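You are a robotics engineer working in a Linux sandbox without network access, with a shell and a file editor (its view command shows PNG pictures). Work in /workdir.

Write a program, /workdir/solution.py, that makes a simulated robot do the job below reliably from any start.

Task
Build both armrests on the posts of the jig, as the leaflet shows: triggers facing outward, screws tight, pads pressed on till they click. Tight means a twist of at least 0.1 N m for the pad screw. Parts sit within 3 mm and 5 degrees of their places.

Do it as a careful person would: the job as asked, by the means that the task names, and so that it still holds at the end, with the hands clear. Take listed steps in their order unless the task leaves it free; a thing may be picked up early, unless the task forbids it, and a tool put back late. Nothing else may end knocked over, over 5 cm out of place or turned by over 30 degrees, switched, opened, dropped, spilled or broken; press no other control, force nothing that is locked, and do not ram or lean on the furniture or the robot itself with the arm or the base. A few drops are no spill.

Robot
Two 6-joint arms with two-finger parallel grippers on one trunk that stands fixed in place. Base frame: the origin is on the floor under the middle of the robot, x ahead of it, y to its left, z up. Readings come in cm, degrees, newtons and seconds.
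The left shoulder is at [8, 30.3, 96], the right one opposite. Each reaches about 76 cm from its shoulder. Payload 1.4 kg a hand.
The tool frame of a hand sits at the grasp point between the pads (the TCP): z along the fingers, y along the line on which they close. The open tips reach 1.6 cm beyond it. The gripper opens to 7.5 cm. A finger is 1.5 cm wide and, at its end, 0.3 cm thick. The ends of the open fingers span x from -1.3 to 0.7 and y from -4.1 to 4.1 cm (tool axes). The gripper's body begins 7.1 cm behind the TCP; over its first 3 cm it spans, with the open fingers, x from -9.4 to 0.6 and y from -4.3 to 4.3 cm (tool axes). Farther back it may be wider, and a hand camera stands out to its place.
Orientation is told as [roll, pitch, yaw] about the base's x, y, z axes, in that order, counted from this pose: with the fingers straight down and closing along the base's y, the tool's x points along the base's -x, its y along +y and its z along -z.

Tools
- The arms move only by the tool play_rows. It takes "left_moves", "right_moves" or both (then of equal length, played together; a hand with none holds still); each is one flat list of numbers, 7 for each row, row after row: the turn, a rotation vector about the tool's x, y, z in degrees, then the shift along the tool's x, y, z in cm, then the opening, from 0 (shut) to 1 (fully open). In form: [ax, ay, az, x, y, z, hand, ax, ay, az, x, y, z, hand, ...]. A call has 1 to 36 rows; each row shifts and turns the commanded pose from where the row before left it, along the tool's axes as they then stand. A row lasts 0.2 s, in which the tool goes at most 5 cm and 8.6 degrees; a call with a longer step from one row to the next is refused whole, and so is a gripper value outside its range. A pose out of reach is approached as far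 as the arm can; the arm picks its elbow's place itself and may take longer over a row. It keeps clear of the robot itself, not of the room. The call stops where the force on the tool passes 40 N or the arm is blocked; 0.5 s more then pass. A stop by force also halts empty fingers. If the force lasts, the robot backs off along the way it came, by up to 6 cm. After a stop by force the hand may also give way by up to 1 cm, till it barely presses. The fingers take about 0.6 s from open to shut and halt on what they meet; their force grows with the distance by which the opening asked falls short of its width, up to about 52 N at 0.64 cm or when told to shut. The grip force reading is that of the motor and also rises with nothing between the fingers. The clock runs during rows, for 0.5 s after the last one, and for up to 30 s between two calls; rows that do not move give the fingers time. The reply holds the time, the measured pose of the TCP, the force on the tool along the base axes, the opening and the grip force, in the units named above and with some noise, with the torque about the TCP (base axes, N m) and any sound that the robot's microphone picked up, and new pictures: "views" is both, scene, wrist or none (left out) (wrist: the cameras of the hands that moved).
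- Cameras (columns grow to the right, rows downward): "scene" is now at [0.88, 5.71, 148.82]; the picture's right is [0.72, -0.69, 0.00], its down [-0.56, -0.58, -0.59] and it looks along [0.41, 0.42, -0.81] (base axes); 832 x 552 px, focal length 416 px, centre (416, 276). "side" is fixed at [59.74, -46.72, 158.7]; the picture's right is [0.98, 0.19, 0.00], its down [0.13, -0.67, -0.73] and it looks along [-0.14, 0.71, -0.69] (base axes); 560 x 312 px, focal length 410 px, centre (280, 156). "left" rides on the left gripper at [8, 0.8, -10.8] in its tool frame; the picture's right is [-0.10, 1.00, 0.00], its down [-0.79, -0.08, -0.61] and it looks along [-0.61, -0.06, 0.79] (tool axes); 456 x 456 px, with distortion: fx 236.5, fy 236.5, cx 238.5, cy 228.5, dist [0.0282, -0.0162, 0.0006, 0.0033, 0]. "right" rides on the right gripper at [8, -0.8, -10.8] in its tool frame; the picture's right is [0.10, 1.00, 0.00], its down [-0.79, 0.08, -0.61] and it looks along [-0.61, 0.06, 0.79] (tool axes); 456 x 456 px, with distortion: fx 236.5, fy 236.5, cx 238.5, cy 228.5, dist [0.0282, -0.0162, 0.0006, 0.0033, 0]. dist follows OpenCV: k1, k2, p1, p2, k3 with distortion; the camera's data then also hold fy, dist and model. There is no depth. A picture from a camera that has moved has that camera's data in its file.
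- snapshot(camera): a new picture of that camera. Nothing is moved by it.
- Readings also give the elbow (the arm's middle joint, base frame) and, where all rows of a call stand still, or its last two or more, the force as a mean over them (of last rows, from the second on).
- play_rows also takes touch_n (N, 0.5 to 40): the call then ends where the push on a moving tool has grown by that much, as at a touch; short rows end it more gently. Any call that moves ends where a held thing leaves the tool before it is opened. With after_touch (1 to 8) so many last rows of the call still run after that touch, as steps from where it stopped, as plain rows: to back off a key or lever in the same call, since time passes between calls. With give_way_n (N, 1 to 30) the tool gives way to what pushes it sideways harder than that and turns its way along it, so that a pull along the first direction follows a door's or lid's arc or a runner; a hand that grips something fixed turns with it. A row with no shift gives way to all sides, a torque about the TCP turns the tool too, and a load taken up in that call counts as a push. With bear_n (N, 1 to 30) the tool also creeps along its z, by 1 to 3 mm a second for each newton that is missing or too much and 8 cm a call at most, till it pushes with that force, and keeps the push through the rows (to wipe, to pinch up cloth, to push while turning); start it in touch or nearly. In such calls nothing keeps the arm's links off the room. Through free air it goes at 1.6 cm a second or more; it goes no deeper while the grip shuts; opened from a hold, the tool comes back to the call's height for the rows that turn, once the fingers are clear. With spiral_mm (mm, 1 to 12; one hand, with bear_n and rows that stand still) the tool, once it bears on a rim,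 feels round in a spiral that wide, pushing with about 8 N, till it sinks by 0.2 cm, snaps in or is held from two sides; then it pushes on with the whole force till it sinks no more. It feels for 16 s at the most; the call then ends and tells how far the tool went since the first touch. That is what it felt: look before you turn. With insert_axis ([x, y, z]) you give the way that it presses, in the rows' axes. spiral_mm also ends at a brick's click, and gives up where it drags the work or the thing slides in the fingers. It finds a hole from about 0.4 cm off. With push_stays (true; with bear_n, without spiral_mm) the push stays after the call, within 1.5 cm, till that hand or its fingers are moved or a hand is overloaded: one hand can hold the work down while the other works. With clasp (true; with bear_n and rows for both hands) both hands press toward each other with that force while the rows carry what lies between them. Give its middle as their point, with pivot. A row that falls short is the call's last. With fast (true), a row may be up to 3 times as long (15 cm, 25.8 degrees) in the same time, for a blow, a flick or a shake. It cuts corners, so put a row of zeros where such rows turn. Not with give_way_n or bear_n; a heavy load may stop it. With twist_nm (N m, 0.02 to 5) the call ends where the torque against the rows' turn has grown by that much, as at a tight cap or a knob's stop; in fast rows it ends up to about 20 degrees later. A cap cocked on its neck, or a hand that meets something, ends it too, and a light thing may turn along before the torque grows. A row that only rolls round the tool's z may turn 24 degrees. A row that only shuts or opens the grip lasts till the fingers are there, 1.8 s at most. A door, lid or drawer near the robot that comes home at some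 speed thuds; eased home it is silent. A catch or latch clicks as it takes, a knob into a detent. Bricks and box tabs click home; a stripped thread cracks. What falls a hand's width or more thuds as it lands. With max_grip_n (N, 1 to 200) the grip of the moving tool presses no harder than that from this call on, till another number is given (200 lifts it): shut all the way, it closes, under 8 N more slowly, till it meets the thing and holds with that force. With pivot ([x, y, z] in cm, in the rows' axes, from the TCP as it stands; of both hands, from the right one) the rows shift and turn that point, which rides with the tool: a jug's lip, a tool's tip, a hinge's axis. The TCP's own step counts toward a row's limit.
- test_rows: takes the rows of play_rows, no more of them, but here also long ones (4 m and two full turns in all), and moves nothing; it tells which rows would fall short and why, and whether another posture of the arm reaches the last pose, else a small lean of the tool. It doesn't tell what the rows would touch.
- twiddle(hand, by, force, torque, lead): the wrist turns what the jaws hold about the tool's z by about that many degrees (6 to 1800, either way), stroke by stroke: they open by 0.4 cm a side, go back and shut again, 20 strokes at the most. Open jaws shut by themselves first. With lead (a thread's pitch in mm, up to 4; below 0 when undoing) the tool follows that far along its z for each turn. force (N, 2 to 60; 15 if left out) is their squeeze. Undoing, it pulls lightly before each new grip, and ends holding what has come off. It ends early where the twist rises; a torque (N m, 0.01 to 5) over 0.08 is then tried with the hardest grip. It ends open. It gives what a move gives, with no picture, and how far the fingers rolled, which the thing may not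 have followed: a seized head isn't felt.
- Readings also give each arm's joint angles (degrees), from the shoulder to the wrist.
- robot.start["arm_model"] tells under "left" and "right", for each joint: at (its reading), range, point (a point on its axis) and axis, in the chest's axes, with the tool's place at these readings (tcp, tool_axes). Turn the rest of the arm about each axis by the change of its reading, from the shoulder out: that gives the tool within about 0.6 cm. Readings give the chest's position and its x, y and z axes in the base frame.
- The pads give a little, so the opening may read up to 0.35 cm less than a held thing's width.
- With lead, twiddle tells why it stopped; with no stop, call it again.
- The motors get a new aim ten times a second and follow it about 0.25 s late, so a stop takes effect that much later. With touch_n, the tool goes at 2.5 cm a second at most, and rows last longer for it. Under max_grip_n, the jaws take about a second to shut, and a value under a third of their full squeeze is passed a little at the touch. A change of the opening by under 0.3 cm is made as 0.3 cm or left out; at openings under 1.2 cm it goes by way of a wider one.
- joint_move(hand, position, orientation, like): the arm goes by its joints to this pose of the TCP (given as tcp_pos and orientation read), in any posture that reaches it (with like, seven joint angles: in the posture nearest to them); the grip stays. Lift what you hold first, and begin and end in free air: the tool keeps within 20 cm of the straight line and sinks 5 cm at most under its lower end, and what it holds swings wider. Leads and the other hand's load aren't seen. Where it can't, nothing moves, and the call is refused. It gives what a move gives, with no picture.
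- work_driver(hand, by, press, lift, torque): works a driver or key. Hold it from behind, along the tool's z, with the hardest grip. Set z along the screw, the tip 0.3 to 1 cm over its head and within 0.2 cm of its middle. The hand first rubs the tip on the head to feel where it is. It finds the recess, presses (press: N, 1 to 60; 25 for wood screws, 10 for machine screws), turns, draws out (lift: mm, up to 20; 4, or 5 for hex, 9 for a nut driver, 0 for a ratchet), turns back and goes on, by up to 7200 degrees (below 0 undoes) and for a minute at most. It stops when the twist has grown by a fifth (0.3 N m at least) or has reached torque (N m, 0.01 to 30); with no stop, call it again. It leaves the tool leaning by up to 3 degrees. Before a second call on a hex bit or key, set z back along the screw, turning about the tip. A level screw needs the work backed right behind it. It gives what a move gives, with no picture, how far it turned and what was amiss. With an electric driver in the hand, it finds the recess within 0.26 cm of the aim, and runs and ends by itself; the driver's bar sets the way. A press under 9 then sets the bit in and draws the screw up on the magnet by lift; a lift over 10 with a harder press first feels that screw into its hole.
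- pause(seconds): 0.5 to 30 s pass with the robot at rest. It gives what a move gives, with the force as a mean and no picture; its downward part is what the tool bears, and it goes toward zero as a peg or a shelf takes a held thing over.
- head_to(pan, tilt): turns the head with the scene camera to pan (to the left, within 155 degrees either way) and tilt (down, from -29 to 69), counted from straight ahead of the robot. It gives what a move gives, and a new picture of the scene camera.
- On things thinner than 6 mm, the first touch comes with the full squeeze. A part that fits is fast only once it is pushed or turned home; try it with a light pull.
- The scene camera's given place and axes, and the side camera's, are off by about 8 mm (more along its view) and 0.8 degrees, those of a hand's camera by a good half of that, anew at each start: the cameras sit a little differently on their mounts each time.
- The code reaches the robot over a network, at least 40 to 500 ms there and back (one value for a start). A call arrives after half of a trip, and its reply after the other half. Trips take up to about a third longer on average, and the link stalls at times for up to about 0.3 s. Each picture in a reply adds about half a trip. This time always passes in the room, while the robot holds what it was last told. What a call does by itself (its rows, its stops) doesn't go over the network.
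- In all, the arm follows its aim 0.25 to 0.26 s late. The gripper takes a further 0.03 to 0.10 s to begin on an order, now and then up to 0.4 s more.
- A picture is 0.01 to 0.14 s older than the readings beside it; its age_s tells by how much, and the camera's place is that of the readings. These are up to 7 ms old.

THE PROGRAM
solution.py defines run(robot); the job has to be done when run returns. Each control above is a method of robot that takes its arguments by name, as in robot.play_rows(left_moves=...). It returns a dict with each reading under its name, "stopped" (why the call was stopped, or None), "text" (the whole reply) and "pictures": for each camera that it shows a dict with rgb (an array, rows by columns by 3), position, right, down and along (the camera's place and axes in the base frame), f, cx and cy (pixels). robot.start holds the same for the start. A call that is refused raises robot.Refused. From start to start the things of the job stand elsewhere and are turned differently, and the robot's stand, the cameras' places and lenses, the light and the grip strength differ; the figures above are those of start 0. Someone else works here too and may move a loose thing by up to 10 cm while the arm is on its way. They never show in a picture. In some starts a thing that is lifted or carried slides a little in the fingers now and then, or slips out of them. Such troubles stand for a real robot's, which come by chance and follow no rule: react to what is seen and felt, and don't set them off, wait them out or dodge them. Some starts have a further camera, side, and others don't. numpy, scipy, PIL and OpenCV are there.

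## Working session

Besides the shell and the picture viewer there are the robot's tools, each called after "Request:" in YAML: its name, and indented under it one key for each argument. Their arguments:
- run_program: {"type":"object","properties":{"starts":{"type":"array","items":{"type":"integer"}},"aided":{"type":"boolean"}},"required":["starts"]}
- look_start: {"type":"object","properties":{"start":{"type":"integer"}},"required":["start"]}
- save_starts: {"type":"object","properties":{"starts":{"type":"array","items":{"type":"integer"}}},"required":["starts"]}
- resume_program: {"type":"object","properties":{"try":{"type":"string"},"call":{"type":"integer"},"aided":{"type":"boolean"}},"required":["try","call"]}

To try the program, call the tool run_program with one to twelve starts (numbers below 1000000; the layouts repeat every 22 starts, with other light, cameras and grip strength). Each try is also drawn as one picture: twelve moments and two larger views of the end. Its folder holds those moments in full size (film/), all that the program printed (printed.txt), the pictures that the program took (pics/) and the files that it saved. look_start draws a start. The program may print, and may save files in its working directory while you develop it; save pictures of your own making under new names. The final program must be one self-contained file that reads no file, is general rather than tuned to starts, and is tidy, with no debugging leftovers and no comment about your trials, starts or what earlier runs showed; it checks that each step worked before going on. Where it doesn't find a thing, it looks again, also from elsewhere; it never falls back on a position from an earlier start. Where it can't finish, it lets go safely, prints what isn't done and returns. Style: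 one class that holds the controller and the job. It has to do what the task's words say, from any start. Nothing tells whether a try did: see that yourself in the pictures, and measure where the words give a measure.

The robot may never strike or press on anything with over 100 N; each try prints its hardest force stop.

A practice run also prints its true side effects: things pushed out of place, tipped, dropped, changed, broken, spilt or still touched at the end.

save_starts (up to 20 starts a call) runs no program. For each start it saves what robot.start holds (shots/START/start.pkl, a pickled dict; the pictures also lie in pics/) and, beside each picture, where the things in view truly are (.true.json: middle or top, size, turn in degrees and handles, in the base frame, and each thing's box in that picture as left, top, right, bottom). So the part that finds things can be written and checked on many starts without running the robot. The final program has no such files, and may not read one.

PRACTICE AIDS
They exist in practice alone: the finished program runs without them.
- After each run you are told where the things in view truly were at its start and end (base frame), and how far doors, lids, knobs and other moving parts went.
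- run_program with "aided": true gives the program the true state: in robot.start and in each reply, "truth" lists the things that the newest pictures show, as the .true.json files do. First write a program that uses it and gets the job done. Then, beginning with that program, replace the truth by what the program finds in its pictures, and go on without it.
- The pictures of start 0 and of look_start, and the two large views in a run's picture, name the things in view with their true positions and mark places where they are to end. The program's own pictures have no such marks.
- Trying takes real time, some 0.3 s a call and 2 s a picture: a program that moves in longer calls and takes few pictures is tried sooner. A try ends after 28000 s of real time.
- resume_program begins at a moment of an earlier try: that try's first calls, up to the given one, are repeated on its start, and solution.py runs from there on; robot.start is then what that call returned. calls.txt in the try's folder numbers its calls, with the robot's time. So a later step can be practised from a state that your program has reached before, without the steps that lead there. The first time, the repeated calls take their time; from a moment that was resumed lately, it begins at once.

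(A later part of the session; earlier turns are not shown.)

```bash
cd /workdir; python3 sm.py 070 | cut -c1-900; grep "XRAKE\|XAT\|TRUTH\|XT" runs/070_start88/notes.txt | cut -c1-130
```

```text
070_65: inv55 G sc>~ G sc> coL1/28 co> 
   !!151 the left hand is held up
   stop@154(7 (left hand): the held thing left the tool; the comman) 
   !!154 the column is not in the fingers
   stop@204(7 (left hand): the arm was blocked (hand on something o) 
   !!204 the left arm was stopped: stopped in row 7 (left hand): the arm was blocked (hand on somet
   
   !!332 no column was found
   
   !!439 no column was found
   
   !!558 no column was found
   
   !!677 no column was found
   
   !!798 no column was found
   
   !!914 no column was found
   GAVEUP @914 t=4839 real=3443 cpu=542
070_67: inv42 coR2/50 co> coR1/28 trR1/30 tr> 
   !!181 the trigger is no longer where it was
   trL1/21 spR1/23 spR1/25 plL1/30 plR1/33 scL1/20 sc> sc> N@363 sc>~ scL1/43 scR1/47 sc> r scR1/49(@564 0.81 0.26 0.69) stop@599(1 (right hand): the arm was blocked; the commanded pose) T1 T1 T1 T1 paL1/28(@758 0.92 0.29 0.17) snap@767 paR1/28(@799 0.94 0.30 0.15) snap@814 DONE @817 t=2351 real=2492 cpu=227
070_68: inv46 G sc>~ coL1/32 coR2/46 trR5/94 
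   !!248 the trigger is no longer where it was
   trL1/36 spR1/25 r r spL1/45 plL1/30 plR1/37 scL1/40 sc> sc> scR1/33 scL1/26 scR1/44 T4 T1 T1 T1 paL1/32 snap@923 paR1/30 snap@972 DONE @975 t=2269 real=2438 cpu=234
070_69: inv37 G tr>~ coL1/29 co> coL1/32 trL2/41 trL2/38 spL1/23 spL1/21 plL1/34 plL1/25 sc> scL1/32 sc>~ scL1/32 scL1/32 r scL1/32 T1 T1 stop@595(2 (left hand): the arm was blocked; the commanded pose ) T1 T1 paL1/27 snap@714 paL1/30(@748 0.90 0.25 0.28) snap@760 DONE @763 t=2138 real=2273 cpu=183
070_70: inv64 G RAKE@65 G RAKE@78 G RAKE@91 G RAKE@105 G RAKE@120 G RAKE@135 G RAKE@146 G sc>~ coL1/33 co>~ 
   !!213 the column is no longer where it was
   co>~ coR1/27 trL2/34 trR4/66 spR1/21 spL1/26 plL1/29(@448 0.83 0.16 -0.06) plR1/26 sc> sc> sc> scL1/35(@565 0.50 0.21 0.59) scL1/36 r scL1/37 scR1/26 stop@747(2 (right hand): the arm was blocked; the commanded pose) T4 T1 T1 T1 paL1/27(@913 0.96 0.24 0.10) snap@922 paR1/26 stop@961(6 (right hand): the arm was blocked (hand on something ) stop@964(6 (right hand): the arm was blocked (hand on something ) stop@967(6 (right hand): the arm was blocked (hand on something ) DONE @971 t=2855 real=3556 cpu=852
070_71: inv35 G sc> co> coR1/29 coR1/34 trL2/32 trR5/53 spL1/26 spR1/24 plL1/25 plR1/24 scR1/42(@385 0.70 0.24 0.68) scL1/26 sc> scL1/41 r scL1/36(@513 0.73 0.23 0.77) T2 T1 T1 T1 paL1/26 snap@729 paR1/26 snap@771 DONE @774 t=2039 real=2168 cpu=198
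070_72: inv47 G sc>~ stop@72(10 (left hand): the held thing left the tool; the comma) 
   !!72 the column is not in the fingers
   co> coL1/26 co> 
   !!123 the column is no longer where it was
   co> 
   !!144 the column is not in the fingers
   co> 
   !!158 the left hand is held up
   co> coR1/29 trL3/47 tr> trR1/26 r spL1/35 spL1/29 plL1/35 plR1/32 sc> r r r scL2/73 r r r scL1/43 r thud@642 scL1/44(@645 0.41 0.16 0.80) scL0/44 r scR1/39 stop@729(2 (right hand): the arm was blocked; the commanded pose) stop@730(2 (right hand): the arm was blocked; the commanded pose) T1 stop@767(2 (right hand): the arm was blocked; the commanded pose) stop@768(2 (right hand): the arm was blocked; the commanded pose) stop@810(1 (right hand): the arm was blocked; the commanded pose) stop@811(2 (right hand): the arm was blocked; the commanded pose) T2 stop@837(2 (right hand): the arm was blocked; the commanded pose) stop@861(2 (right hand): the arm was blocked; the commanded pose) stop@905(2 (right hand): the arm was blocked; the commanded pose) 
   !!912 a screw does not come tight
   stop@972(2 (right hand): the arm was blocked; the commanded pose) stop@1026(1 (right hand): the arm was blocked; the commanded pose) 
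   !!1033 a screw does not come tight
   stop@1099(1 (right hand): the arm was blocked; the commanded pose) stop@1134(1 (right hand): the arm was blocked; the commanded pose) 
   !!1185 a screw does not come tight
   stop@1245(1 (right hand): the arm was blocked; the commanded pose) stop@1320(1 (right hand): the arm was blocked; the commanded pose) 
   !!1343 a screw does not come tight
   stop@1414(2 (right hand): the arm was blocked; the commanded pose) stop@1438(2 (right hand): the arm was blocked; the commanded pose) stop@1525(2 (right hand): the arm was blocked; the commanded pose) 
   !!1532 a screw does not come tight
   HALTED @1532 t=3883 real=4358 cpu=393
070_73: inv59 G sc>~ coR1/35 co> coL1/28 trR1/31 tr> trL2/33 spL1/24 
   !!271 the spring is no longer where it was
   spR1/31 pl> tip@333 plR1/40 plR1/28 scL1/37(@464 0.80 0.27 0.77) scL1/35 sc>~ sc> sc> scR1/38 scR1/36 T1 T1 T1 T1 pa> paR1/26 snap@870 paR1/30 snap@916 DONE @919 t=2676 real=2639 cpu=263
070_74: inv35 coL1/26 
   !!70 the column is no longer where it was
   coL1/35 tr> trR1/30 trL5/93 spL1/52 spR1/40 plL1/37 plR1/32 r scL1/42 scL1/29 r scL1/27(@528 0.76 0.29 0.71) sc> scR1/39 T1 T1 T1 T1 paL1/27 snap@788 paR2/39(@831 0.94 0.31 0.17) snap@843 DONE @846 t=2010 real=2195 cpu=215
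070_75: N@65 inv92 coR1/27 co>~ coL1/26 trR2/41 trL1/25 spR1/21 spL1/24 pl> tip@305 plL1/38(@356 0.77 0.12 0.02) plR1/32 sc> r r r r scL2/56 sc>~ 
   !!473 the screw is not in the fingers
   sc>~ sc>~ r scR1/33 sc> r scR1/34 r scL1/44 stop@682(2 (right hand): the arm was blocked; the commanded pose) T1 T2 T1 T1 paL2/40(@873 0.94 0.27 0.14) stop@880(6 (right hand): the arm was blocked (hand on something ) stop@883(6 (right hand): the arm was blocked (hand on something ) stop@886(6 (right hand): the arm was blocked (hand on something ) stop@889(6 (right hand): the arm was blocked (hand on something ) stop@892(8 (right hand): the arm was blocked (hand on something ) stop@895(9 (right hand): the arm was blocked (hand on something ) paR1/27(@927 0.94 0.30 0.18) snap@937 DONE @940 t=2621 real=2733 cpu=268
070_76: inv41 G sc>~ G sc>~ 
   !!72 a straight move is out of reach
   G sc>~ 
   !!83 a straight move is out of reach
   G sc>~ coR1/30 co>~ 
   !!177 the column is not in the fingers
   co> co> coL1/27 trR1/29 tr> trL1/26 spR1/22 spL1/23 plL3/57 
   !!427 the plate is no longer where it was
   plR1/26 sc> sc> scR1/37 sc> r r scL1/41 scR1/32 scL1/25(@648 0.73 0.25 0.72) stop@685(1 (right hand): the arm was blocked; the commanded pose) T1 T1 stop@749(2 (right hand): the arm was blocked; the commanded pose) T1 T1 paL1/25(@839 0.92 0.26 0.23) snap@849 paR1/26 snap@887 DONE @890 t=2390 real=2450 cpu=269
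070_88: stop@57(10 (left hand): the arm was blocked (hand on something ) GAVEUP @104 t=424 real=543 cpu=131
38 XRAKE top3 [78 7.65 77] [-3.42 2.07 0.00] [19 86 34 4.18 79 -104]
42 XAT [-0.19 0.02 0.51] [-3.8, 0.5, 3.6]
43 TRUTH pad [([79.4, 14.6, 75.4], 149.0, 0, {})]
44 XAT [-1.42 0.51 0.40] [-4.2, 1.5, 4.6]
45 TRUTH pad [([79.4, 14.6, 75.4], 148.0, 0, {})]
46 XAT [-2.53 1.11 0.33] [0.5, -0.2, 2.6]
47 TRUTH pad [([79.4, 14.6, 75.4], 148.0, 0, {})]
48 XAT [-5.01 2.29 -2.24] [-3.3, 0.8, 1.3]
49 TRUTH pad [([79.3, 14.6, 75.4], 148.0, 0, {})]
53 XRAKE top8 [77 7.31 77] [-3.39 2.12 0.00] [17 86 34 4.78 96 105]
57 XT the left arm was stopped: stopped in row 10 (left hand): the arm was blocked (hand on something outside); the commanded pose
61 XRAKE top2 [76 7.56 77] [-2.53 1.61 -0.00] [17 84 36 8.57 95 105]
66 XAT [0.10 0.12 0.66] [2.8, -0.4, 1.6]
67 TRUTH pad [([79.4, 14.6, 75.4], 148.0, 0, {})]
68 XAT [-1.01 0.79 0.58] [-0.8, 1.5, 2.0]
69 TRUTH pad [([79.3, 14.6, 75.4], 148.0, 0, {})]
70 XAT [-1.93 1.20 0.24] [2.0, -0.2, 1.3]
71 TRUTH pad [([79.3, 14.6, 75.4], 148.0, 0, {})]
72 XAT [-3.47 2.09 -1.17] [2.5, -0.9, 0.3]
73 TRUTH pad [([79.3, 14.6, 75.4], 148.0, 0, {})]
77 XRAKE low [77 4.20 74] [-1.53 6.83 0.00] [22 91 34 -5.48 78 -96]
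81 XAT [-0.21 -0.06 0.42] [-4.5, 1.5, 3.0]
82 TRUTH pad [([79.3, 14.6, 75.4], 148.0, 0, {})]
83 XAT [-1.03 1.47 0.35] [-4.0, 0.4, 1.7]
84 TRUTH pad [([79.3, 14.7, 75.4], 147.0, 0, {})]
85 XAT [-1.60 3.39 0.34] [-0.6, -1.0, -0.1]
86 TRUTH pad [([79.8, 15.8, 75.4], 145.0, 0, {})]
87 XAT [-2.14 5.51 0.31] [-0.8, -1.3, 0.9]
88 TRUTH pad [([80.4, 17.0, 75.4], 141.0, 0, {})]
91 XRAKE low2 [77 7.54 74] [-1.97 6.72 0.00] [21 90 34 -4.00 112 92]
96 XAT [-0.37 -0.12 0.58] [4.6, -0.5, 0.1]
97 TRUTH pad [([80.5, 17.2, 75.4], 141.0, 0, {})]
98 XAT [-1.24 0.99 0.45] [-3.0, -0.8, 2.0]
99 TRUTH pad [([80.6, 17.3, 75.4], 141.0, 0, {})]
100 XAT [-1.98 2.45 0.47] [-1.0, -1.6, 1.1]
101 TRUTH pad [([80.9, 17.8, 75.4], 141.0, 0, {})]
102 XAT [-2.70 4.81 0.43] [-3.7, -0.1, 1.9]
103 TRUTH pad [([81.5, 18.2, 75.4], 141.0, 0, {})]
```

```bash
cd /workdir && awk '$1>=690 && $1<=880' runs/070_start70/notes.txt | grep "run\|TIGHT\|truth\|stopped\| bit" | cut -c1-260 | head -60; python3 t_s.py 070_70 screw | cut -c1-150
```

```text
704 bit [0.30 0.07 1.05]
719 bit [0.12 -0.03 1.06]
734 bit [-0.08 -0.15 0.59]
745 bit [0.03 -0.00 0.75]
747 !! stopped stopped in row 2 (right hand): the arm was blocked; the commanded pose is now the measured one []
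749   run 10.25 [-0.12 0.18 -0.39] -0.01 [2.9, 2.3, 6.1]
751   run 10.25 [-0.06 0.11 -0.75] 0.02 [3.4, 1.2, 5.7]
753   run 10.25 [-0.21 0.10 -0.90] 0.50 [1.4, -0.4, 9.1]
754 !! stopped None ['heard: click']
755   run 10.25 [-0.16 0.14 -0.91] 0.58 [1.0, -0.8, 6.7]
759 run True [-0.07 -0.19 -0.23] [-0.04, -0.04, -0.04]
760 TIGHT 1 -3.60
779 bit [0.01 -0.09 0.59]
782   run 11.00 [-0.12 0.36 -0.36] 0.00 [3.8, 2.0, 4.8]
784   run 11.00 [-0.07 0.34 -0.56] 0.01 [2.6, 2.1, 5.3]
786   run 11.00 [-0.03 0.39 -0.76] 0.05 [2.5, 1.6, 4.9]
788   run 11.00 [0.06 0.34 -0.82] 0.39 [2.8, 1.3, 6.0]
790 !! stopped None ['heard: click']
790   run 11.75 [0.09 0.37 -0.93] 0.56 [1.6, -0.2, 8.7]
794 run True [0.02 0.04 -0.20] [0.01, -0.12, -0.03]
795 TIGHT 1 3.60
819 bit [0.06 -0.03 0.49]
822   run 11.00 [0.17 -0.27 -0.33] 0.02 [1.4, 1.7, 5.3]
824   run 11.00 [0.15 -0.25 -0.58] 0.03 [1.5, 0.7, 6.3]
826   run 11.00 [0.17 -0.21 -0.83] 0.05 [2.1, 0.2, 6.0]
828 !! stopped None ['heard: click']
828   run 11.00 [0.15 -0.22 -0.98] 0.64 [0.4, -0.6, 7.9]
832 run True [0.09 0.16 -0.32] [0.02, -0.03, 0.01]
833 TIGHT -1 3.60
850 bit [0.09 0.05 0.48]
853   run 11.00 [0.19 -0.28 -0.51] 0.05 [1.3, 1.5, 6.9]
855   run 11.00 [0.18 -0.28 -0.79] 0.03 [1.6, 0.6, 7.4]
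857   run 11.00 [-0.03 -0.28 -0.94] 0.58 [1.1, -0.6, 6.7]
858 !! stopped None ['heard: click']
859   run 11.00 [-0.02 -0.30 -0.99] 0.42 [0.8, -1.1, 9.0]
863 run True [-0.00 0.10 -0.31] [-0.02, 0.0, 0.0]
864 TIGHT -1 -3.60
0 at [47.9, -20.2, 74.4] y-49.0 t78
0 at [43.5, 20.3, 74.4] y167.0 t78
0 at [46.7, -9.3, 74.4] y114.0 t78
6 at [68.0, 8.5, 74.4] y56.0 t78
64 GATHER screw [69 8.17] inf
65 RAKE screw left [70 6.72 75] [0.00 10 0.00] [12 83 34 23 64 54] [69 18] -73.52
76 GATHER screw [69 8.23] inf
78 RAKE screw left [69 6.77 75] [0.00 7.50 0.00] [13 81 36 21 66 38] [69 15] -72.82
87 GATHER screw [69 8.21] inf
91 RAKE screw left [70 6.69 75] [0.00 7.50 0.00] [13 83 31 25 68 39] [69 15] -71.59
103 GATHER screw [69 8.17] inf
105 RAKE screw left [70 6.81 75] [0.00 7.50 0.00] [13 83 30 26 68 35] [70 15] -71.51
118 GATHER screw [69 8.25] inf
120 RAKE screw left [69 6.72 75] [0.00 7.50 0.00] [13 82 33 24 67 37] [69 15] -70.37
131 GATHER screw [69 8.22] inf
135 RAKE screw left [70 6.94 75] [0.00 7.50 0.00] [13 82 33 25 69 38] [69 15] -69.29
142 at [67.8, 10.6, 74.4] y56.0 t78
144 GATHER screw [69 10] inf
146 RAKE screw left [69 8.99 75] [0.00 4.50 0.00] [11 81 34 24 62 17] [69 15] -67.96
157 at [69.0, 14.2, 74.4] y26.0 t78
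157 GATHER screw [70 14] 7.43
158 MOVE screw [70 14] left 6.65 None True [15 69 57 8.92 89 -0.16] [67 47 103 -15 94 4.72]
212 at [28.7, -17.2, 74.4] y-5.0 t78
213 TROUBLE the column is no longer where it was
479 MOVE screw [48 -9.74] right 6.31 None False [23 40 105 13 73 -35] [57 35 116 3.26 82 -15]
499 at [28.6, 6.1, 74.4] y129.0 t78
499 MOVE screw [49 -20] right 6.19 None False [13 43 97 28 92 11] [64 58 70 41 87 -10]
514 at [28.9, 13.7, 74.4] y22.0 t78
514 MOVE screw [45 20] left 6.08 None False [20 47 92 41 90 -39] [1.03 23 135 22 90 0.28]
530 at [28.7, 29.7, 74.4] y-127.0 t78
530 MOVE screw [30 5.74] left 3.07 (1, -3.6) False [63 62 77 68 109 -33] [23 50 67 19 98 8.80]
564 at [64.2, 9.0, 86.3] y-172.0 t0
565 INSERTED screw 0.50 [0.21 0.59]
567 MOVE screw [30 13] left 3.08 (1, 3.6) False [61 50 104 51 115 -42] [26 37 88 14 100 12]
602 at [57.0, 9.0, 86.3] y148.0 t0
603 INSERTED screw 0.72 [0.19 0.73]
605 MOVE screw [30 30] left 3.99 (-1, 3.6) False [1.00 36 120 40 89 1.14] [37 58 64 -2.18 114 13]
641 at [64.2, -5.0, 86.3] y-174.0 t0
642 INSERTED screw 0.68 [0.04 0.62]
645 MOVE screw [30 -18] right 3.24 (-1, -3.6) False [-6.02 32 150 2.18 54 85] [31 41 80 21 110 24]
670 at [57.0, -5.0, 86.3] y74.0 t0
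671 INSERTED screw 0.78 [0.09 0.62]
758 at [64.3, 9.0, 85.7] y-18.0 t0
793 at [56.9, 9.0, 85.7] y-66.0 t1
831 at [64.3, -5.0, 85.7] y-20.0 t1
862 at [57.0, -4.9, 85.7] y-137.0 t0
```

```bash
cd /workdir && awk '$1>=600 && $1<=650' runs/070_start72/notes.txt | grep -v "settle" | cut -c1-200; python3 t_s.py 070_72 plate | cut -c1-150
```

```text
601 stock [27 27] [('scr', 27, 27, 0.59)]
601 MOVE screw [27 27] left 3.45 (-1, 3.6) False [-34 28 153 5.86 58 76] [32 50 66 21 106 17]
602 pre-grasp [0.85 0.85] [0.04 -0.15 -0.00] [0.00 -0.00 -0.02 0.01 0.01 -0.01]
615 gripped [-0.04 0.11 0.13 -0.04 0.42 -0.05] 0.97 27.70
616 SLOW left [42 37 110] [52 38 95] [56 35 92] [60 21 92] [58 0.60 95] [59 0.27 89]
621 measured [21 0.90 4.00 0.50 0.00 0.00 32 0.62] [-0.05 0.00 0.09 -0.66 0.41 0.07] [0.11 -0.14 0.08 0.21 -0.08 0.21] [0.31 0.11 0.18 0.10 -0.01 0.31] [0.84 0.97 0.00 0.79 0.00 0.98 1.00 0.85]
627 measured [21 1.00 3.00 0.00 0.00 0.00 33 0.58] [0.02 -0.00 0.07 -0.72 0.45 0.03] [-0.02 0.14 0.09 0.01 0.11 -0.19] [-0.02 -0.02 -0.03 -0.04 -0.09 0.00] [0.82 0.97 0.00 0.82 0.00 0.94 0.94 0.92]
627 hover [-0.11 0.18 1.82] [-0.21 -0.16 0.60]
633 measured [21 0.90 3.00 0.67 0.00 0.00 33 0.58] [0.01 -0.00 0.08 -0.72 -0.27 0.01] [0.01 0.03 0.03 0.05 0.05 0.12] [-0.01 0.01 -0.03 -0.05 -0.04 -0.01] [0.83 0.98 0.00 0.82 0.00 0.90 0.92 0.95]
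633 hover [0.02 0.11 1.76] [-0.01 -0.59 -0.71]
636 measured [21 0.90 4.00 0.50 0.00 0.00 33 0.58] [0.05 -0.01 0.07 -0.22 -0.95 -0.05] [-0.00 0.00 0.00 -0.00 0.03 -0.14] [-0.02 0.01 0.00 0.02 0.02 0.02] [0.83 0.97 0.88 0.85 0.00 0.90 0.89 0.94]
636 hover [-0.05 -0.03 1.59] [0.42 -0.68 -0.63]
637   probe 0.75 0.49 0 [-0.19 0.05] 1.34
638   probe 0.75 0.51 0.20 [-0.53 0.15] 1.34
638 probed [-0.00 0.13 1.08] [-0.05 -0.10]
640 measured [17 0.82 1.00 1.00 0.00 0.00 31 0.58] [0.11 -0.00 0.06 -0.33 -0.97 -0.01] [-0.02 -0.04 -0.09 -0.13 -0.09 0.06] [-0.02 -0.01 0.05 0.10 0.01 0.08] [0.82 0.98 0.00 0.84 0.00 0.92 0.85 0.90]
641 rubbed [0.01 0.12 1.14] [0.00 0.00] [0.07 0.00 0.67]
641 down [0.07 0.00 0.67]
642 !! stopped None ['heard: thud']
645 inspected [18 0.39 11 0.45] [-0.07 -0.15 0.12 0.62 -1.86 -0.11]
645 INSERTED screw 0.41 [0.16 0.80]
645 inspected [16 0.44 11 0.64] [-0.09 -0.08 0.01 1.56 0.41 -0.17]
645 INSERTED screw 0.52 [0.17 0.68]
645   truth col(55.6 14.0 81.7 y90 t0) tri(55.5 -1.3 85.1 y-91 t0) spr(52.8 -8.1 74.6 y-55 t90) pla(55.6 14.1 86.4 y-90 t0) col(55.6 0.0 81.7 y-90 t0) tri(55.6 15.4 85.1 y90 t0) spr(55.7 14.0 85.8 y15
645 CHECKPOINT 0645 t=1931 real=1950
648 stock [28 -21] [('scr', 28, -21, 0.56)]
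648 MOVE screw [28 -21] right 3.12 (-1, -3.6) False [22 59 88 69 86 3.75] [39 44 74 26 114 31]
649 pre-grasp [0.78 0.78] [-0.00 -0.02 -0.00] [0.01 0.00 -0.02 0.01 0.01 -0.00]
0 at [50.2, 33.0, 74.5] y-87.0 t0
0 at [57.7, -20.0, 74.5] y-88.0 t0
72 TROUBLE the column is not in the fingers
123 TROUBLE the column is no longer where it was
144 TROUBLE the column is not in the fingers
158 TROUBLE the left hand is held up
394 MOVE plate [50 33] left 1.66 (1, 'plate') False [-6.01 36 112 8.03 89 -1.44] [18 41 73 44 98 18]
428 at [55.5, 13.9, 86.4] y-89.0 t0
429 INSERTED plate 0.91 [0.07 0.01]
431 MOVE plate [58 -20] right 2.84 (-1, 'plate') False [14 47 101 -6.47 96 8.93] [38 49 63 34 112 30]
462 at [55.5, 0.1, 86.4] y-90.0 t0
463 INSERTED plate 0.92 [0.10 0.02]
644 at [64.1, -4.0, 75.3] y-24.0 t24
912 TROUBLE a screw does not come tight
1033 TROUBLE a screw does not come tight
1185 TROUBLE a screw does not come tight
1343 TROUBLE a screw does not come tight
1532 TROUBLE a screw does not come tight
```

```bash
cd /workdir && python3 t_v.py 070_72 4 635 636 639 640 643 644; cat > t_q.py <<'EOF'
from light import *
r=sys.argv[1].replace('_','_start');L=light(r)
for i in range(int(sys.argv[3]),int(sys.argv[4])):
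    c,k,d,s=L[i];h=sys.argv[2];a=s[h]
    arm=Record(side=SIDES[h],base=a['base']);T=forward(arm,a['q'])
    rows=np.reshape(k.get(h+'_moves',[]),(-1,7))
    print(i,c[:4],len(rows),'open %.2f w %.2f'%(rows[-1,6]*7.5 if len(rows) else -1,a['width']),'F',d.get(h+'_wrist_force'),'tips',np.round(apply(T,FINGERTIPS),2),'z',fmt(T[:3,2]),'y',fmt(T[:3,1]),'x',fmt(T[:3,0]),'t=%.1f'%d['time_s'],d.get('stopped') or '',[l for l in d['text'].split('\n') if 'heard' in l])
EOF
python3 t_q.py 070_72 left 636 645
```

```text
Traceback (most recent call last):
  File "/workdir/t_q.py", line 7, in <module>
    print(i,c[:4],len(rows),'open %.2f w %.2f'%(rows[-1,6]*7.5 if len(rows) else -1,a['width']),'F',d.get(h+'_wrist_force'),'tips',np.round(apply(T,FINGERTIPS),2),'z',fmt(T[:3,2]),'y',fmt(T[:3,1]),'x',fmt(T[:3,0]),'t=%.1f'%d['time_s'],d.get('stopped') or '',[l for l in d['text'].split('\n') if 'heard' in l])
                                                                                                                                                                                                                               ~^^^^^^^^^^
KeyError: 'time_s'
```

View /workdir/v/a.png

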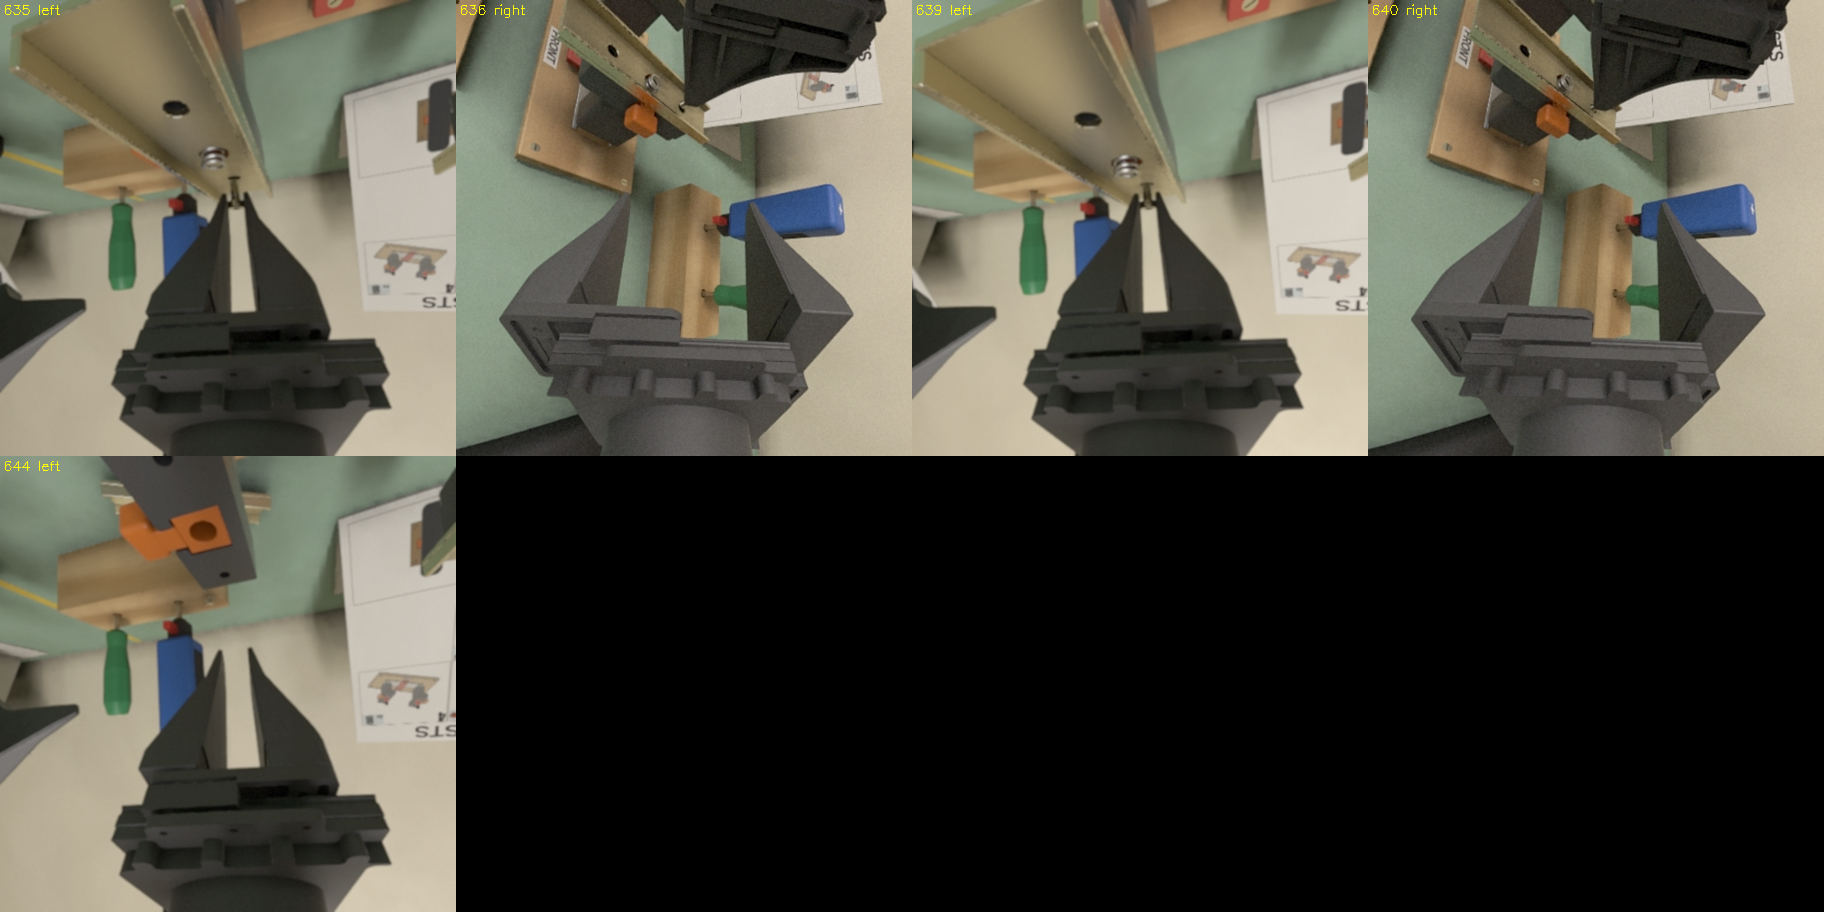

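```bash
cd /workdir && sed -i "s/'t=%.1f'%d\['time_s'\]/'t=%.1f'%d.get('time_s',0)/" t_q.py && python3 t_q.py 070_72 left 636 645 | grep -v snap; python3 - <<'EOF'
from off2 import *
D=load('runs/070_start72/state_0645.pkl');D.out=sys.stdout
from light import light
L=light('070_start72');arm=D.arms['left'];post=D.posts[1];pl=post.parts['plate'];col=post.parts['column']
for i in (638,641,642,643):
    s=L[i][3]['left'];T=forward(Record(side=1,base=s['base']),s['q']);P=inv(pl.usual)@T
    print(i,'tips in plate',fmt(apply(P,FINGERTIPS)),'z',fmt(P[:3,2]),'y',fmt(P[:3,1]))
    B=place_beads(P,hand_beads(s['width']));low=B[(B[:,2]-B[:,3]<1.6)&(abs(B[:,1])<9)]
    print(np.round(low[np.argsort(low[:,2]-low[:,3])][:40:3],2).tolist())
    print('camera',fmt(place_beads(P,GRIPPER[-2:])))
EOF
```

```text
637 play 6 open 0.00 w 0.97 F [-4.7, 2.3, -0.9] tips [58.92  0.35 87.29] z [0.69 -0.12 -0.71] y [0.18 0.98 0.01] x [-0.70 0.13 -0.70] t=1915.0  []
638 play 6 open 0.00 w 0.97 F [1.3, -0.1, 2.2] tips [59.02  0.32 87.27] z [0.70 -0.12 -0.71] y [0.18 0.98 0.01] x [-0.69 0.13 -0.71] t=1917.0  []
641 play 28 open 0.00 w 0.97 F [3.4, -3.4, 0.9] tips [58.86  0.23 86.89] z [0.69 -0.12 -0.71] y [0.18 0.98 0.01] x [-0.70 0.14 -0.70] t=1925.4  []
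642 play 3 open 1.47 w 1.44 F [-2.7, 2.0, 2.2] tips [59.21  0.37 87.79] z [0.71 -0.12 -0.70] y [0.17 0.99 0.01] x [-0.69 0.13 -0.71] t=1927.3  ['heard: thud']
643 play 13 open 1.47 w 1.44 F [-4.7, 2.8, -1.6] tips [59.13  0.41 91.25] z [0.70 -0.11 -0.70] y [0.17 0.99 0.01] x [-0.69 0.13 -0.71] t=1930.8  []
638 tips in plate [0.01 -3.29 1.40] z [-0.13 -0.70 -0.71] y [0.98 -0.19 0.01]
[[-0.74, -3.08, 0.68, 0.0], [0.81, -3.37, 0.7, 0.0], [0.57, -3.0, 1.01, 0.0], [-0.35, -2.61, 1.22, 0.0], [-0.77, -2.32, 1.42, 0.0], [1.1, -2.67, 1.44, 0.0], [0.36, -4.08, 1.48, 0.0]]
camera [2.25 12 4.54 1.90 3.43 12 4.55 1.90]
641 tips in plate [-0.07 -3.13 1.02] z [-0.13 -0.69 -0.71] y [0.98 -0.19 0.01]
[[-0.82, -2.91, 0.3, 0.0], [0.72, -3.21, 0.32, 0.0], [0.48, -2.84, 0.64, 0.0], [-0.43, -2.45, 0.84, 0.0], [-0.86, -2.15, 1.05, 0.0], [1.02, -2.51, 1.07, 0.0], [0.27, -3.92, 1.09, 0.0], [-0.36, -2.03, 1.26, 0.0], [-0.89, -1.72, 1.47, 0.0], [1.2, -2.12, 1.49, 0.0]]
camera [2.21 12 4.26 1.90 3.39 12 4.27 1.90]
642 tips in plate [0.07 -3.48 1.92] z [-0.12 -0.71 -0.70] y [0.98 -0.18 0.01]
[[-0.91, -3.24, 1.2, 0.0], [1.09, -3.6, 1.22, 0.0], [0.85, -3.23, 1.53, 0.0]]
camera [2.23 12 4.90 1.90 3.41 12 4.91 1.90]
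643 tips in plate [0.12 -3.40 5.38] z [-0.12 -0.70 -0.70] y [0.98 -0.18 0.01]
[]
camera [2.27 12 8.38 1.90 3.45 12 8.39 1.90]
```

```bash
cd /workdir && cat > t_rel.py <<'EOF'
from light import *
rows=[]
for r in runs('068','069','070'):
    L=light(r);N=notes(r)
    for j,(n,l) in enumerate(N):
        if l.startswith('down') and n+1<len(L):
            h=[h for h in SIDES if L[n][3][h]['held']=='screw']
            if not h: continue
            h=h[0];T=[forward(Record(side=SIDES[h],base=L[i][3][h]['base']),L[i][3][h]['q']) for i in (n,n+1)]
            d=apply(T[1],FINGERTIPS)-apply(T[0],FINGERTIPS);s=L[n][3][h]
            low=apply(T[0],FINGER[:,:3])[:,2].min()-85.9-.2
            prev=[x[1].split()[0] for x in N[max(j-3,0):j]]
            rows.append((norm(d),r,n,h[0],fmt(d),'low %.2f tilt %.0f'%(low,np.degrees(np.arccos(-T[0][2,2]))),l[5:],'rub' if 'rubbed' in prev else '','lead',fmt(s['aim']-s['read']),'dq',fmt(L[n+1][3][h]['read']-s['read']),'THUD'*('heard' in L[n+1][2]['text']+L[n+2][2]['text'])))
rows.sort(key=first,reverse=True)
for x in rows[:14]: print(*x[1:])
print(len(rows),np.percentile([x[0] for x in rows],[50,75,90]))
for x in sorted(rows,key=lambda x:float(x[5].split()[1]))[:10]: print(*x[1:8],x[-1])
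EOF
python3 t_rel.py
```

```text
070_start72 641 l [0.35 0.15 0.90] low 0.08 tilt 45 [0.07 0.00 0.67] rub lead [0.02 0.16 0.37 1.32 0.00 0.06] dq [-0.19 -0.64 -0.44 0.12 0.44 0.16] THUD
068_start60 571 l [0.23 -0.15 0.29] low 0.07 tilt 41 [-0.02 0.02 0.72]  lead [-0.04 0.20 0.06 0.53 -0.09 -0.04] dq [-0.13 -0.11 -0.30 -0.21 -0.22 0.04] 
068_start56 432 r [-0.16 -0.07 -0.28] low 0.31 tilt 72 [-0.14 0.00 0.79] rub lead [-0.05 0.09 0.26 1.78 0.33 0.03] dq [-0.05 0.02 0.08 0.54 0.12 -0.01] 
070_start72 550 l [-0.04 0.01 -0.30] low 0.34 tilt 66 [0.14 -0.14 0.91]  lead [-0.06 0.97 0.18 0.59 -0.43 0.04] dq [0.02 0.34 -0.02 -0.00 -0.01 0.01] 
070_start75 543 r [-0.21 -0.06 -0.17] low 0.16 tilt 45 [0.01 -0.02 0.70] rub lead [0.16 0.51 -0.28 1.72 -0.01 0.09] dq [0.04 0.02 -0.00 0.59 -0.01 0.08] 
068_start51 575 l [-0.13 0.10 -0.20] low 0.11 tilt 52 [-0.07 0.03 0.60] rub lead [0.14 0.18 0.16 1.51 0.04 -0.12] dq [0.00 -0.03 0.24 0.15 -0.00 0.00] 
068_start59 760 l [-0.10 0.07 -0.12] low 0.14 tilt 42 [0.05 0.05 0.61] rub lead [-0.08 0.42 0.13 1.55 -0.24 -0.20] dq [-0.03 0.01 0.15 0.12 -0.00 0.00] 
070_start74 580 r [-0.08 -0.04 -0.12] low 0.32 tilt 43 [0.05 -0.02 0.82]  lead [-0.02 0.33 -0.49 0.76 -0.02 -0.15] dq [-0.05 0.06 0.06 0.13 -0.00 -0.02] 
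070_start72 683 r [-0.07 -0.06 -0.07] low 0.00 tilt 41 [-0.12 -0.15 0.60] rub lead [0.19 0.14 0.24 0.78 0.32 -0.28] dq [-0.00 0.02 0.02 0.21 0.02 0.00] 
070_start76 644 l [-0.06 0.07 -0.05] low 0.10 tilt 42 [-0.08 -0.01 0.86]  lead [0.09 0.12 0.16 0.56 -0.09 0.07] dq [0.14 0.01 -0.03 0.27 0.10 0.01] 
070_start75 459 l [-0.06 0.03 -0.08] low 0.14 tilt 59 [-0.08 0.13 0.72] rub lead [-0.01 0.33 0.71 1.24 0.20 -0.20] dq [-0.03 0.01 0.01 0.20 -0.02 -0.01] 
070_start75 593 r [-0.07 -0.04 -0.06] low 0.10 tilt 52 [-0.00 0.01 0.60] rub lead [0.17 -0.06 0.30 1.52 -0.24 -0.07] dq [-0.03 -0.01 -0.03 0.28 0.03 -0.01] 
070_start71 509 l [-0.06 0.05 -0.05] low 0.06 tilt 46 [-0.03 0.05 0.70] rub lead [-0.16 0.05 0.10 1.20 -0.13 -0.02] dq [-0.07 0.00 -0.03 0.26 -0.01 -0.02] 
069_start64 497 r [-0.04 -0.05 -0.06] low 0.15 tilt 43 [-0.00 0.06 0.87]  lead [0.15 -0.01 0.26 0.11 -0.09 -0.07] dq [0.04 0.01 0.09 0.04 0.08 -0.00] 
85 [0.02 0.05 0.11]
070_start72 683 r [-0.07 -0.06 -0.07] low 0.00 tilt 41 [-0.12 -0.15 0.60] rub 
068_start51 775 r [0.01 0.00 0.01] low 0.01 tilt 40 [0.01 -0.02 0.71]  
068_start44 634 l [0.01 0.00 0.00] low 0.01 tilt 43 [0.06 -0.01 0.88]  
068_start58 547 l [0.00 -0.00 0.01] low 0.02 tilt 41 [0.01 0.06 0.68]  
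068_start51 703 l [-0.01 0.05 -0.03] low 0.03 tilt 42 [-0.02 -0.15 0.62]  
070_start73 637 r [-0.00 0.05 0.01] low 0.04 tilt 41 [-0.04 -0.07 0.68]  
070_start67 560 r [-0.01 0.04 0.00] low 0.04 tilt 41 [0.01 -0.04 0.76] rub 
070_start76 617 r [0.00 0.00 -0.01] low 0.04 tilt 41 [-0.03 -0.01 0.63]  
070_start67 343 l [0.01 -0.02 -0.03] low 0.05 tilt 42 [0.07 -0.06 0.67]  
068_start44 667 l [-0.00 -0.02 -0.00] low 0.05 tilt 47 [0.04 0.09 0.63]  
```

```bash
cd /workdir && for r in 070_65 070_72 070_76; do python3 t_s.py $r column | cut -c1-140 | head -22; done; awk '$1>=128 && $1<=156' runs/070_start65/notes.txt | cut -c1-170 | head -40
```

```text
0 at [32.5, 24.0, 78.2] y176.0 t0
0 at [58.8, -3.2, 78.2] y-113.0 t0
91 MOVE column [32 24] left 0.60 (-1, 'column') False [-0.29 8.55 134 39 62 -93] [25 41 79 35 102 24]
118 at [55.6, 10.0, 81.7] y-90.0 t0
119 INSERTED column 0.88 [0.01 -0.01]
121 MOVE column [59 -2.70] right 4.39 None False [38 57 64 30 129 49] [56 28 121 -11 64 -24]
135 at [27.5, 12.8, 78.2] y-1.0 t0
135 MOVE column [27 13] left 0.21 (1, 'column') False [34 2.61 140 26 73 -54] [7.39 38 82 40 93 8.06]
151 TROUBLE the left hand is held up
154 TROUBLE the column is not in the fingers
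156 at [55.6, 24.0, 81.7] y90.0 t0
204 TROUBLE the left arm was stopped: stopped in row 7 (left hand): the arm was blocked (hand on something outside
332 TROUBLE no column was found
439 TROUBLE no column was found
558 TROUBLE no column was found
677 TROUBLE no column was found
798 TROUBLE no column was found
914 TROUBLE no column was found
0 at [35.5, 24.5, 78.2] y167.0 t0
0 at [58.3, -11.7, 78.2] y118.0 t0
66 MOVE column [35 25] left 0.40 (1, 'column') False [19 17 123 44 114 98] [18 42 76 39 98 18]
72 TROUBLE the column is not in the fingers
74 at [35.2, 22.9, 78.2] y170.0 t0
75 MOVE column [59 -12] right 3.87 None False [19 46 83 16 83 -7.78] [63 46 79 36 121 57]
89 at [35.8, 10.7, 78.2] y90.0 t0
89 MOVE column [35 23] left 0.96 (1, 'column') False [22 19 120 47 113 105] [18 42 76 39 98 18]
114 at [55.6, 14.0, 81.7] y90.0 t0
115 INSERTED column 0.88 [0.02 -0.05]
118 MOVE column [35 11] right 4.54 None False [60 50 69 48 109 56] [56 30 104 25 76 -32]
123 TROUBLE the column is no longer where it was
127 MOVE column [35 11] right 4.69 None False [58 53 63 52 106 55] [32 8.04 135 27 72 -57]
144 TROUBLE the column is not in the fingers
146 at [36.5, 10.6, 75.8] y115.0 t87
147 MOVE column [38 6.86] left 1.65 None False [24 25 138 -16 65 -32] [22 51 108 61 116 -27]
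158 TROUBLE the left hand is held up
176 at [28.0, 30.9, 78.2] y119.0 t0
177 MOVE column [28 31] left 4.96 None False [-13 32 115 60 81 16] [62 36 105 54 113 -54]
195 at [28.7, 6.6, 78.2] y-27.0 t0
197 MOVE column [29 6.45] right 1.88 (-1, 'column') False [57 20 127 -7.73 84 -4.89] [38 51 67 29 112 30]
225 at [55.6, 0.0, 81.7] y-90.0 t0
0 at [43.3, 15.0, 78.2] y-94.0 t0
0 at [66.1, -0.9, 78.2] y141.0 t0
72 TROUBLE a straight move is out of reach
83 TROUBLE a straight move is out of reach
109 MOVE column [43 17] right 2.20 (-1, 'column') False [60 61 56 36 131 54] [27 34 100 1.01 109 19]
138 at [55.6, -10.0, 81.7] y-90.0 t0
139 INSERTED column 0.90 [0.02 -0.04]
141 MOVE column [66 0.88] right 8.22 None True [30 70 51 0.16 105 9.67] [67 61 68 -2.36 121 22]
168 at [35.8, 24.9, 78.2] y121.0 t0
168 MOVE column [35 26] left 1.20 (1, 'column') False [22 4.82 143 9.08 118 48] [32 46 72 30 108 27]
177 TROUBLE the column is not in the fingers
179 at [37.0, 25.5, 75.8] y98.0 t87
180 MOVE column [35 31] left 4.60 None False [-3.42 29 122 31 91 95] [24 42 97 40 91 1.70]
193 at [36.5, 16.4, 75.8] y-21.0 t87
193 MOVE column [40 16] left 1.42 None False [25 25 149 -40 94 2.44] [-11 57 90 62 61 40]
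210 MOVE column [35 26] left 1.54 (1, 'column') False [2.10 -1.04 151 -2.49 73 -23] [32 46 72 30 108 27]
236 at [55.6, 4.0, 81.7] y90.0 t0
237 INSERTED column 0.94 [0.07 -0.04]
427 TROUBLE the plate is no longer where it was
129   settle [0.17 0.12 -0.11 -0.17 0.15 -0.15] [56 27 120 -9.58 64 -25]
130   probe 0.51 0.40 0 [0.01 -0.01] 1.05
131   probe 0.51 0.43 0.20 [0.02 -0.01] 1.05
133   truth col(55.6 10.0 81.7 y-90 t0)
133 CHECKPOINT 0133 t=498 real=459
135 stock [28 13] [('col', 27, 13, 0.77), ('tri', 35, 10, 0.71)]
135 MOVE column [27 13] left 0.21 (1, 'column') False [34 2.61 140 26 73 -54] [7.39 38 82 40 93 8.06]
136 pre-grasp [0.93] [0.21 0.06 -0.00] [-0.01 -0.01 -0.03 -0.14 -0.05 0.06]
138   settle [0.36 -0.27 -0.67 0.38 0.11 -0.25] [34 1.65 139 27 73 -53]
139   settle [0.13 -0.06 -0.08 0.06 -0.55 -0.01] [34 3.17 139 27 73 -54]
140   settle [-0.10 0.05 -0.09 0.32 0.07 0.13] [34 3.15 139 26 73 -54]
141   settle [0.03 -0.03 -0.08 0.14 -0.27 -0.04] [34 3.14 139 26 73 -54]
142 gripped [0.03 -0.02 0.08 -0.24 0.14 0.13] 3.74 53.70
143 SLOW left [53 25 97] [54 25 92]
148 measured [169 0.37 161 0.45 15 0.27 59 0.61] [-0.19 -0.04 -0.42 2.64 -0.84 -1.24] [0.11 0.07 -0.00 0.25 0.01 0.04] [-0.12 0.03 0.17 -0.11 -0.26 0.22] [0.86 0.95 0.89]
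148 measured [177 0.43 151 0.52 15 0.27 59 0.64] [0.52 0.01 -0.71 2.26 -0.89 0.82] [0.13 0.09 0.02 0.30 -0.05 0.03] [-0.11 0.02 0.15 -0.08 -0.26 0.23] [0.87 0.95 0.89]
148 measured [169 0.40 160 0.44 15 0.33 59 0.61] [-0.19 -0.03 -0.44 2.40 11 -1.41] [0.11 0.08 0.01 0.27 0.01 0.04] [-0.12 0.02 0.16 -0.11 -0.27 0.21] [0.87 0.94 0.90]
148 measured [172 0.39 147 0.46 15 0.33 59 0.59] [0.39 -0.06 -0.76 1.44 -11 -2.45] [0.12 0.08 0.01 0.28 -0.02 0.04] [-0.11 0.02 0.16 -0.10 -0.27 0.21] [0.87 0.94 0.89]
148 measured [168 0.43 156 0.35 15 0.40 58 0.64] [1.17 -0.06 -0.54 -4.55 20 -0.27] [0.11 0.08 0.01 0.27 -0.00 0.04] [-0.11 0.02 0.16 -0.11 -0.27 0.21] [0.87 0.94 0.89]
148 measured [166 0.74 161 0.26 14 0.57 59 0.59] [-1.46 -0.04 0.08 -1.82 2.57 -1.89] [0.10 0.08 0.02 0.28 0.03 0.04] [-0.12 0.01 0.17 -0.12 -0.27 0.19] [0.87 0.94 0.89]
148 measured [109 0.55 145 0.25 4.00 0.25 59 0.58] [0.14 0.04 0.10 -2.96 -4.06 -0.71] [0.12 0.08 0.00 0.27 -0.03 0.04] [-0.11 0.03 0.16 -0.10 -0.26 0.22] [0.86 0.95 0.90]
148 measured [155 0.56 151 0.18 18 0.44 59 0.59] [-0.42 0.04 0.41 -1.03 14 -3.24] [0.11 0.07 0.00 0.23 0.02 0.05] [-0.12 0.02 0.16 -0.11 -0.27 0.20] [0.87 0.94 0.90]
149   settle [1.00 -0.34 -0.89 0.71 -0.85 -1.25] [8.55 11 116 7.14 95 6.39]
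150   settle [0.89 -0.25 -0.91 0.73 -0.60 -1.06] [8.62 11 116 6.73 95 6.29]
151   settle [0.35 -0.19 -1.07 0.72 0.32 -0.93] [8.62 12 116 5.59 95 6.08]
151 TROUBLE the left hand is held up
151   truth col(55.6 10.0 81.7 y-90 t0) col(54.9 24.0 87.7 y90 t1)
151 CHECKPOINT 0151 t=571 real=538
153 SLOW left [36 -7.06 110] [30 0.09 83]
154 !! stopped stopped in row 7 (left hand): the held thing left the tool; the commanded pose is now the measured one []
154 TROUBLE the column is not in the fingers
154   truth col(55.6 10.0 81.7 y-90 t0) col(54.9 24.0 87.7 y90 t1)
154 CHECKPOINT 0154 t=584 real=552
156 stock [51 18] [('pad', 40, 61, 0.76), ('pad', 61, -21, 0.6), ('pla', 49, 43, 0.75), ('pla', 37, -17, 0.26), ('tri', 35, 10, 0.71), ('tri', 41, 32, 0.65), ('scr', 28, 
```

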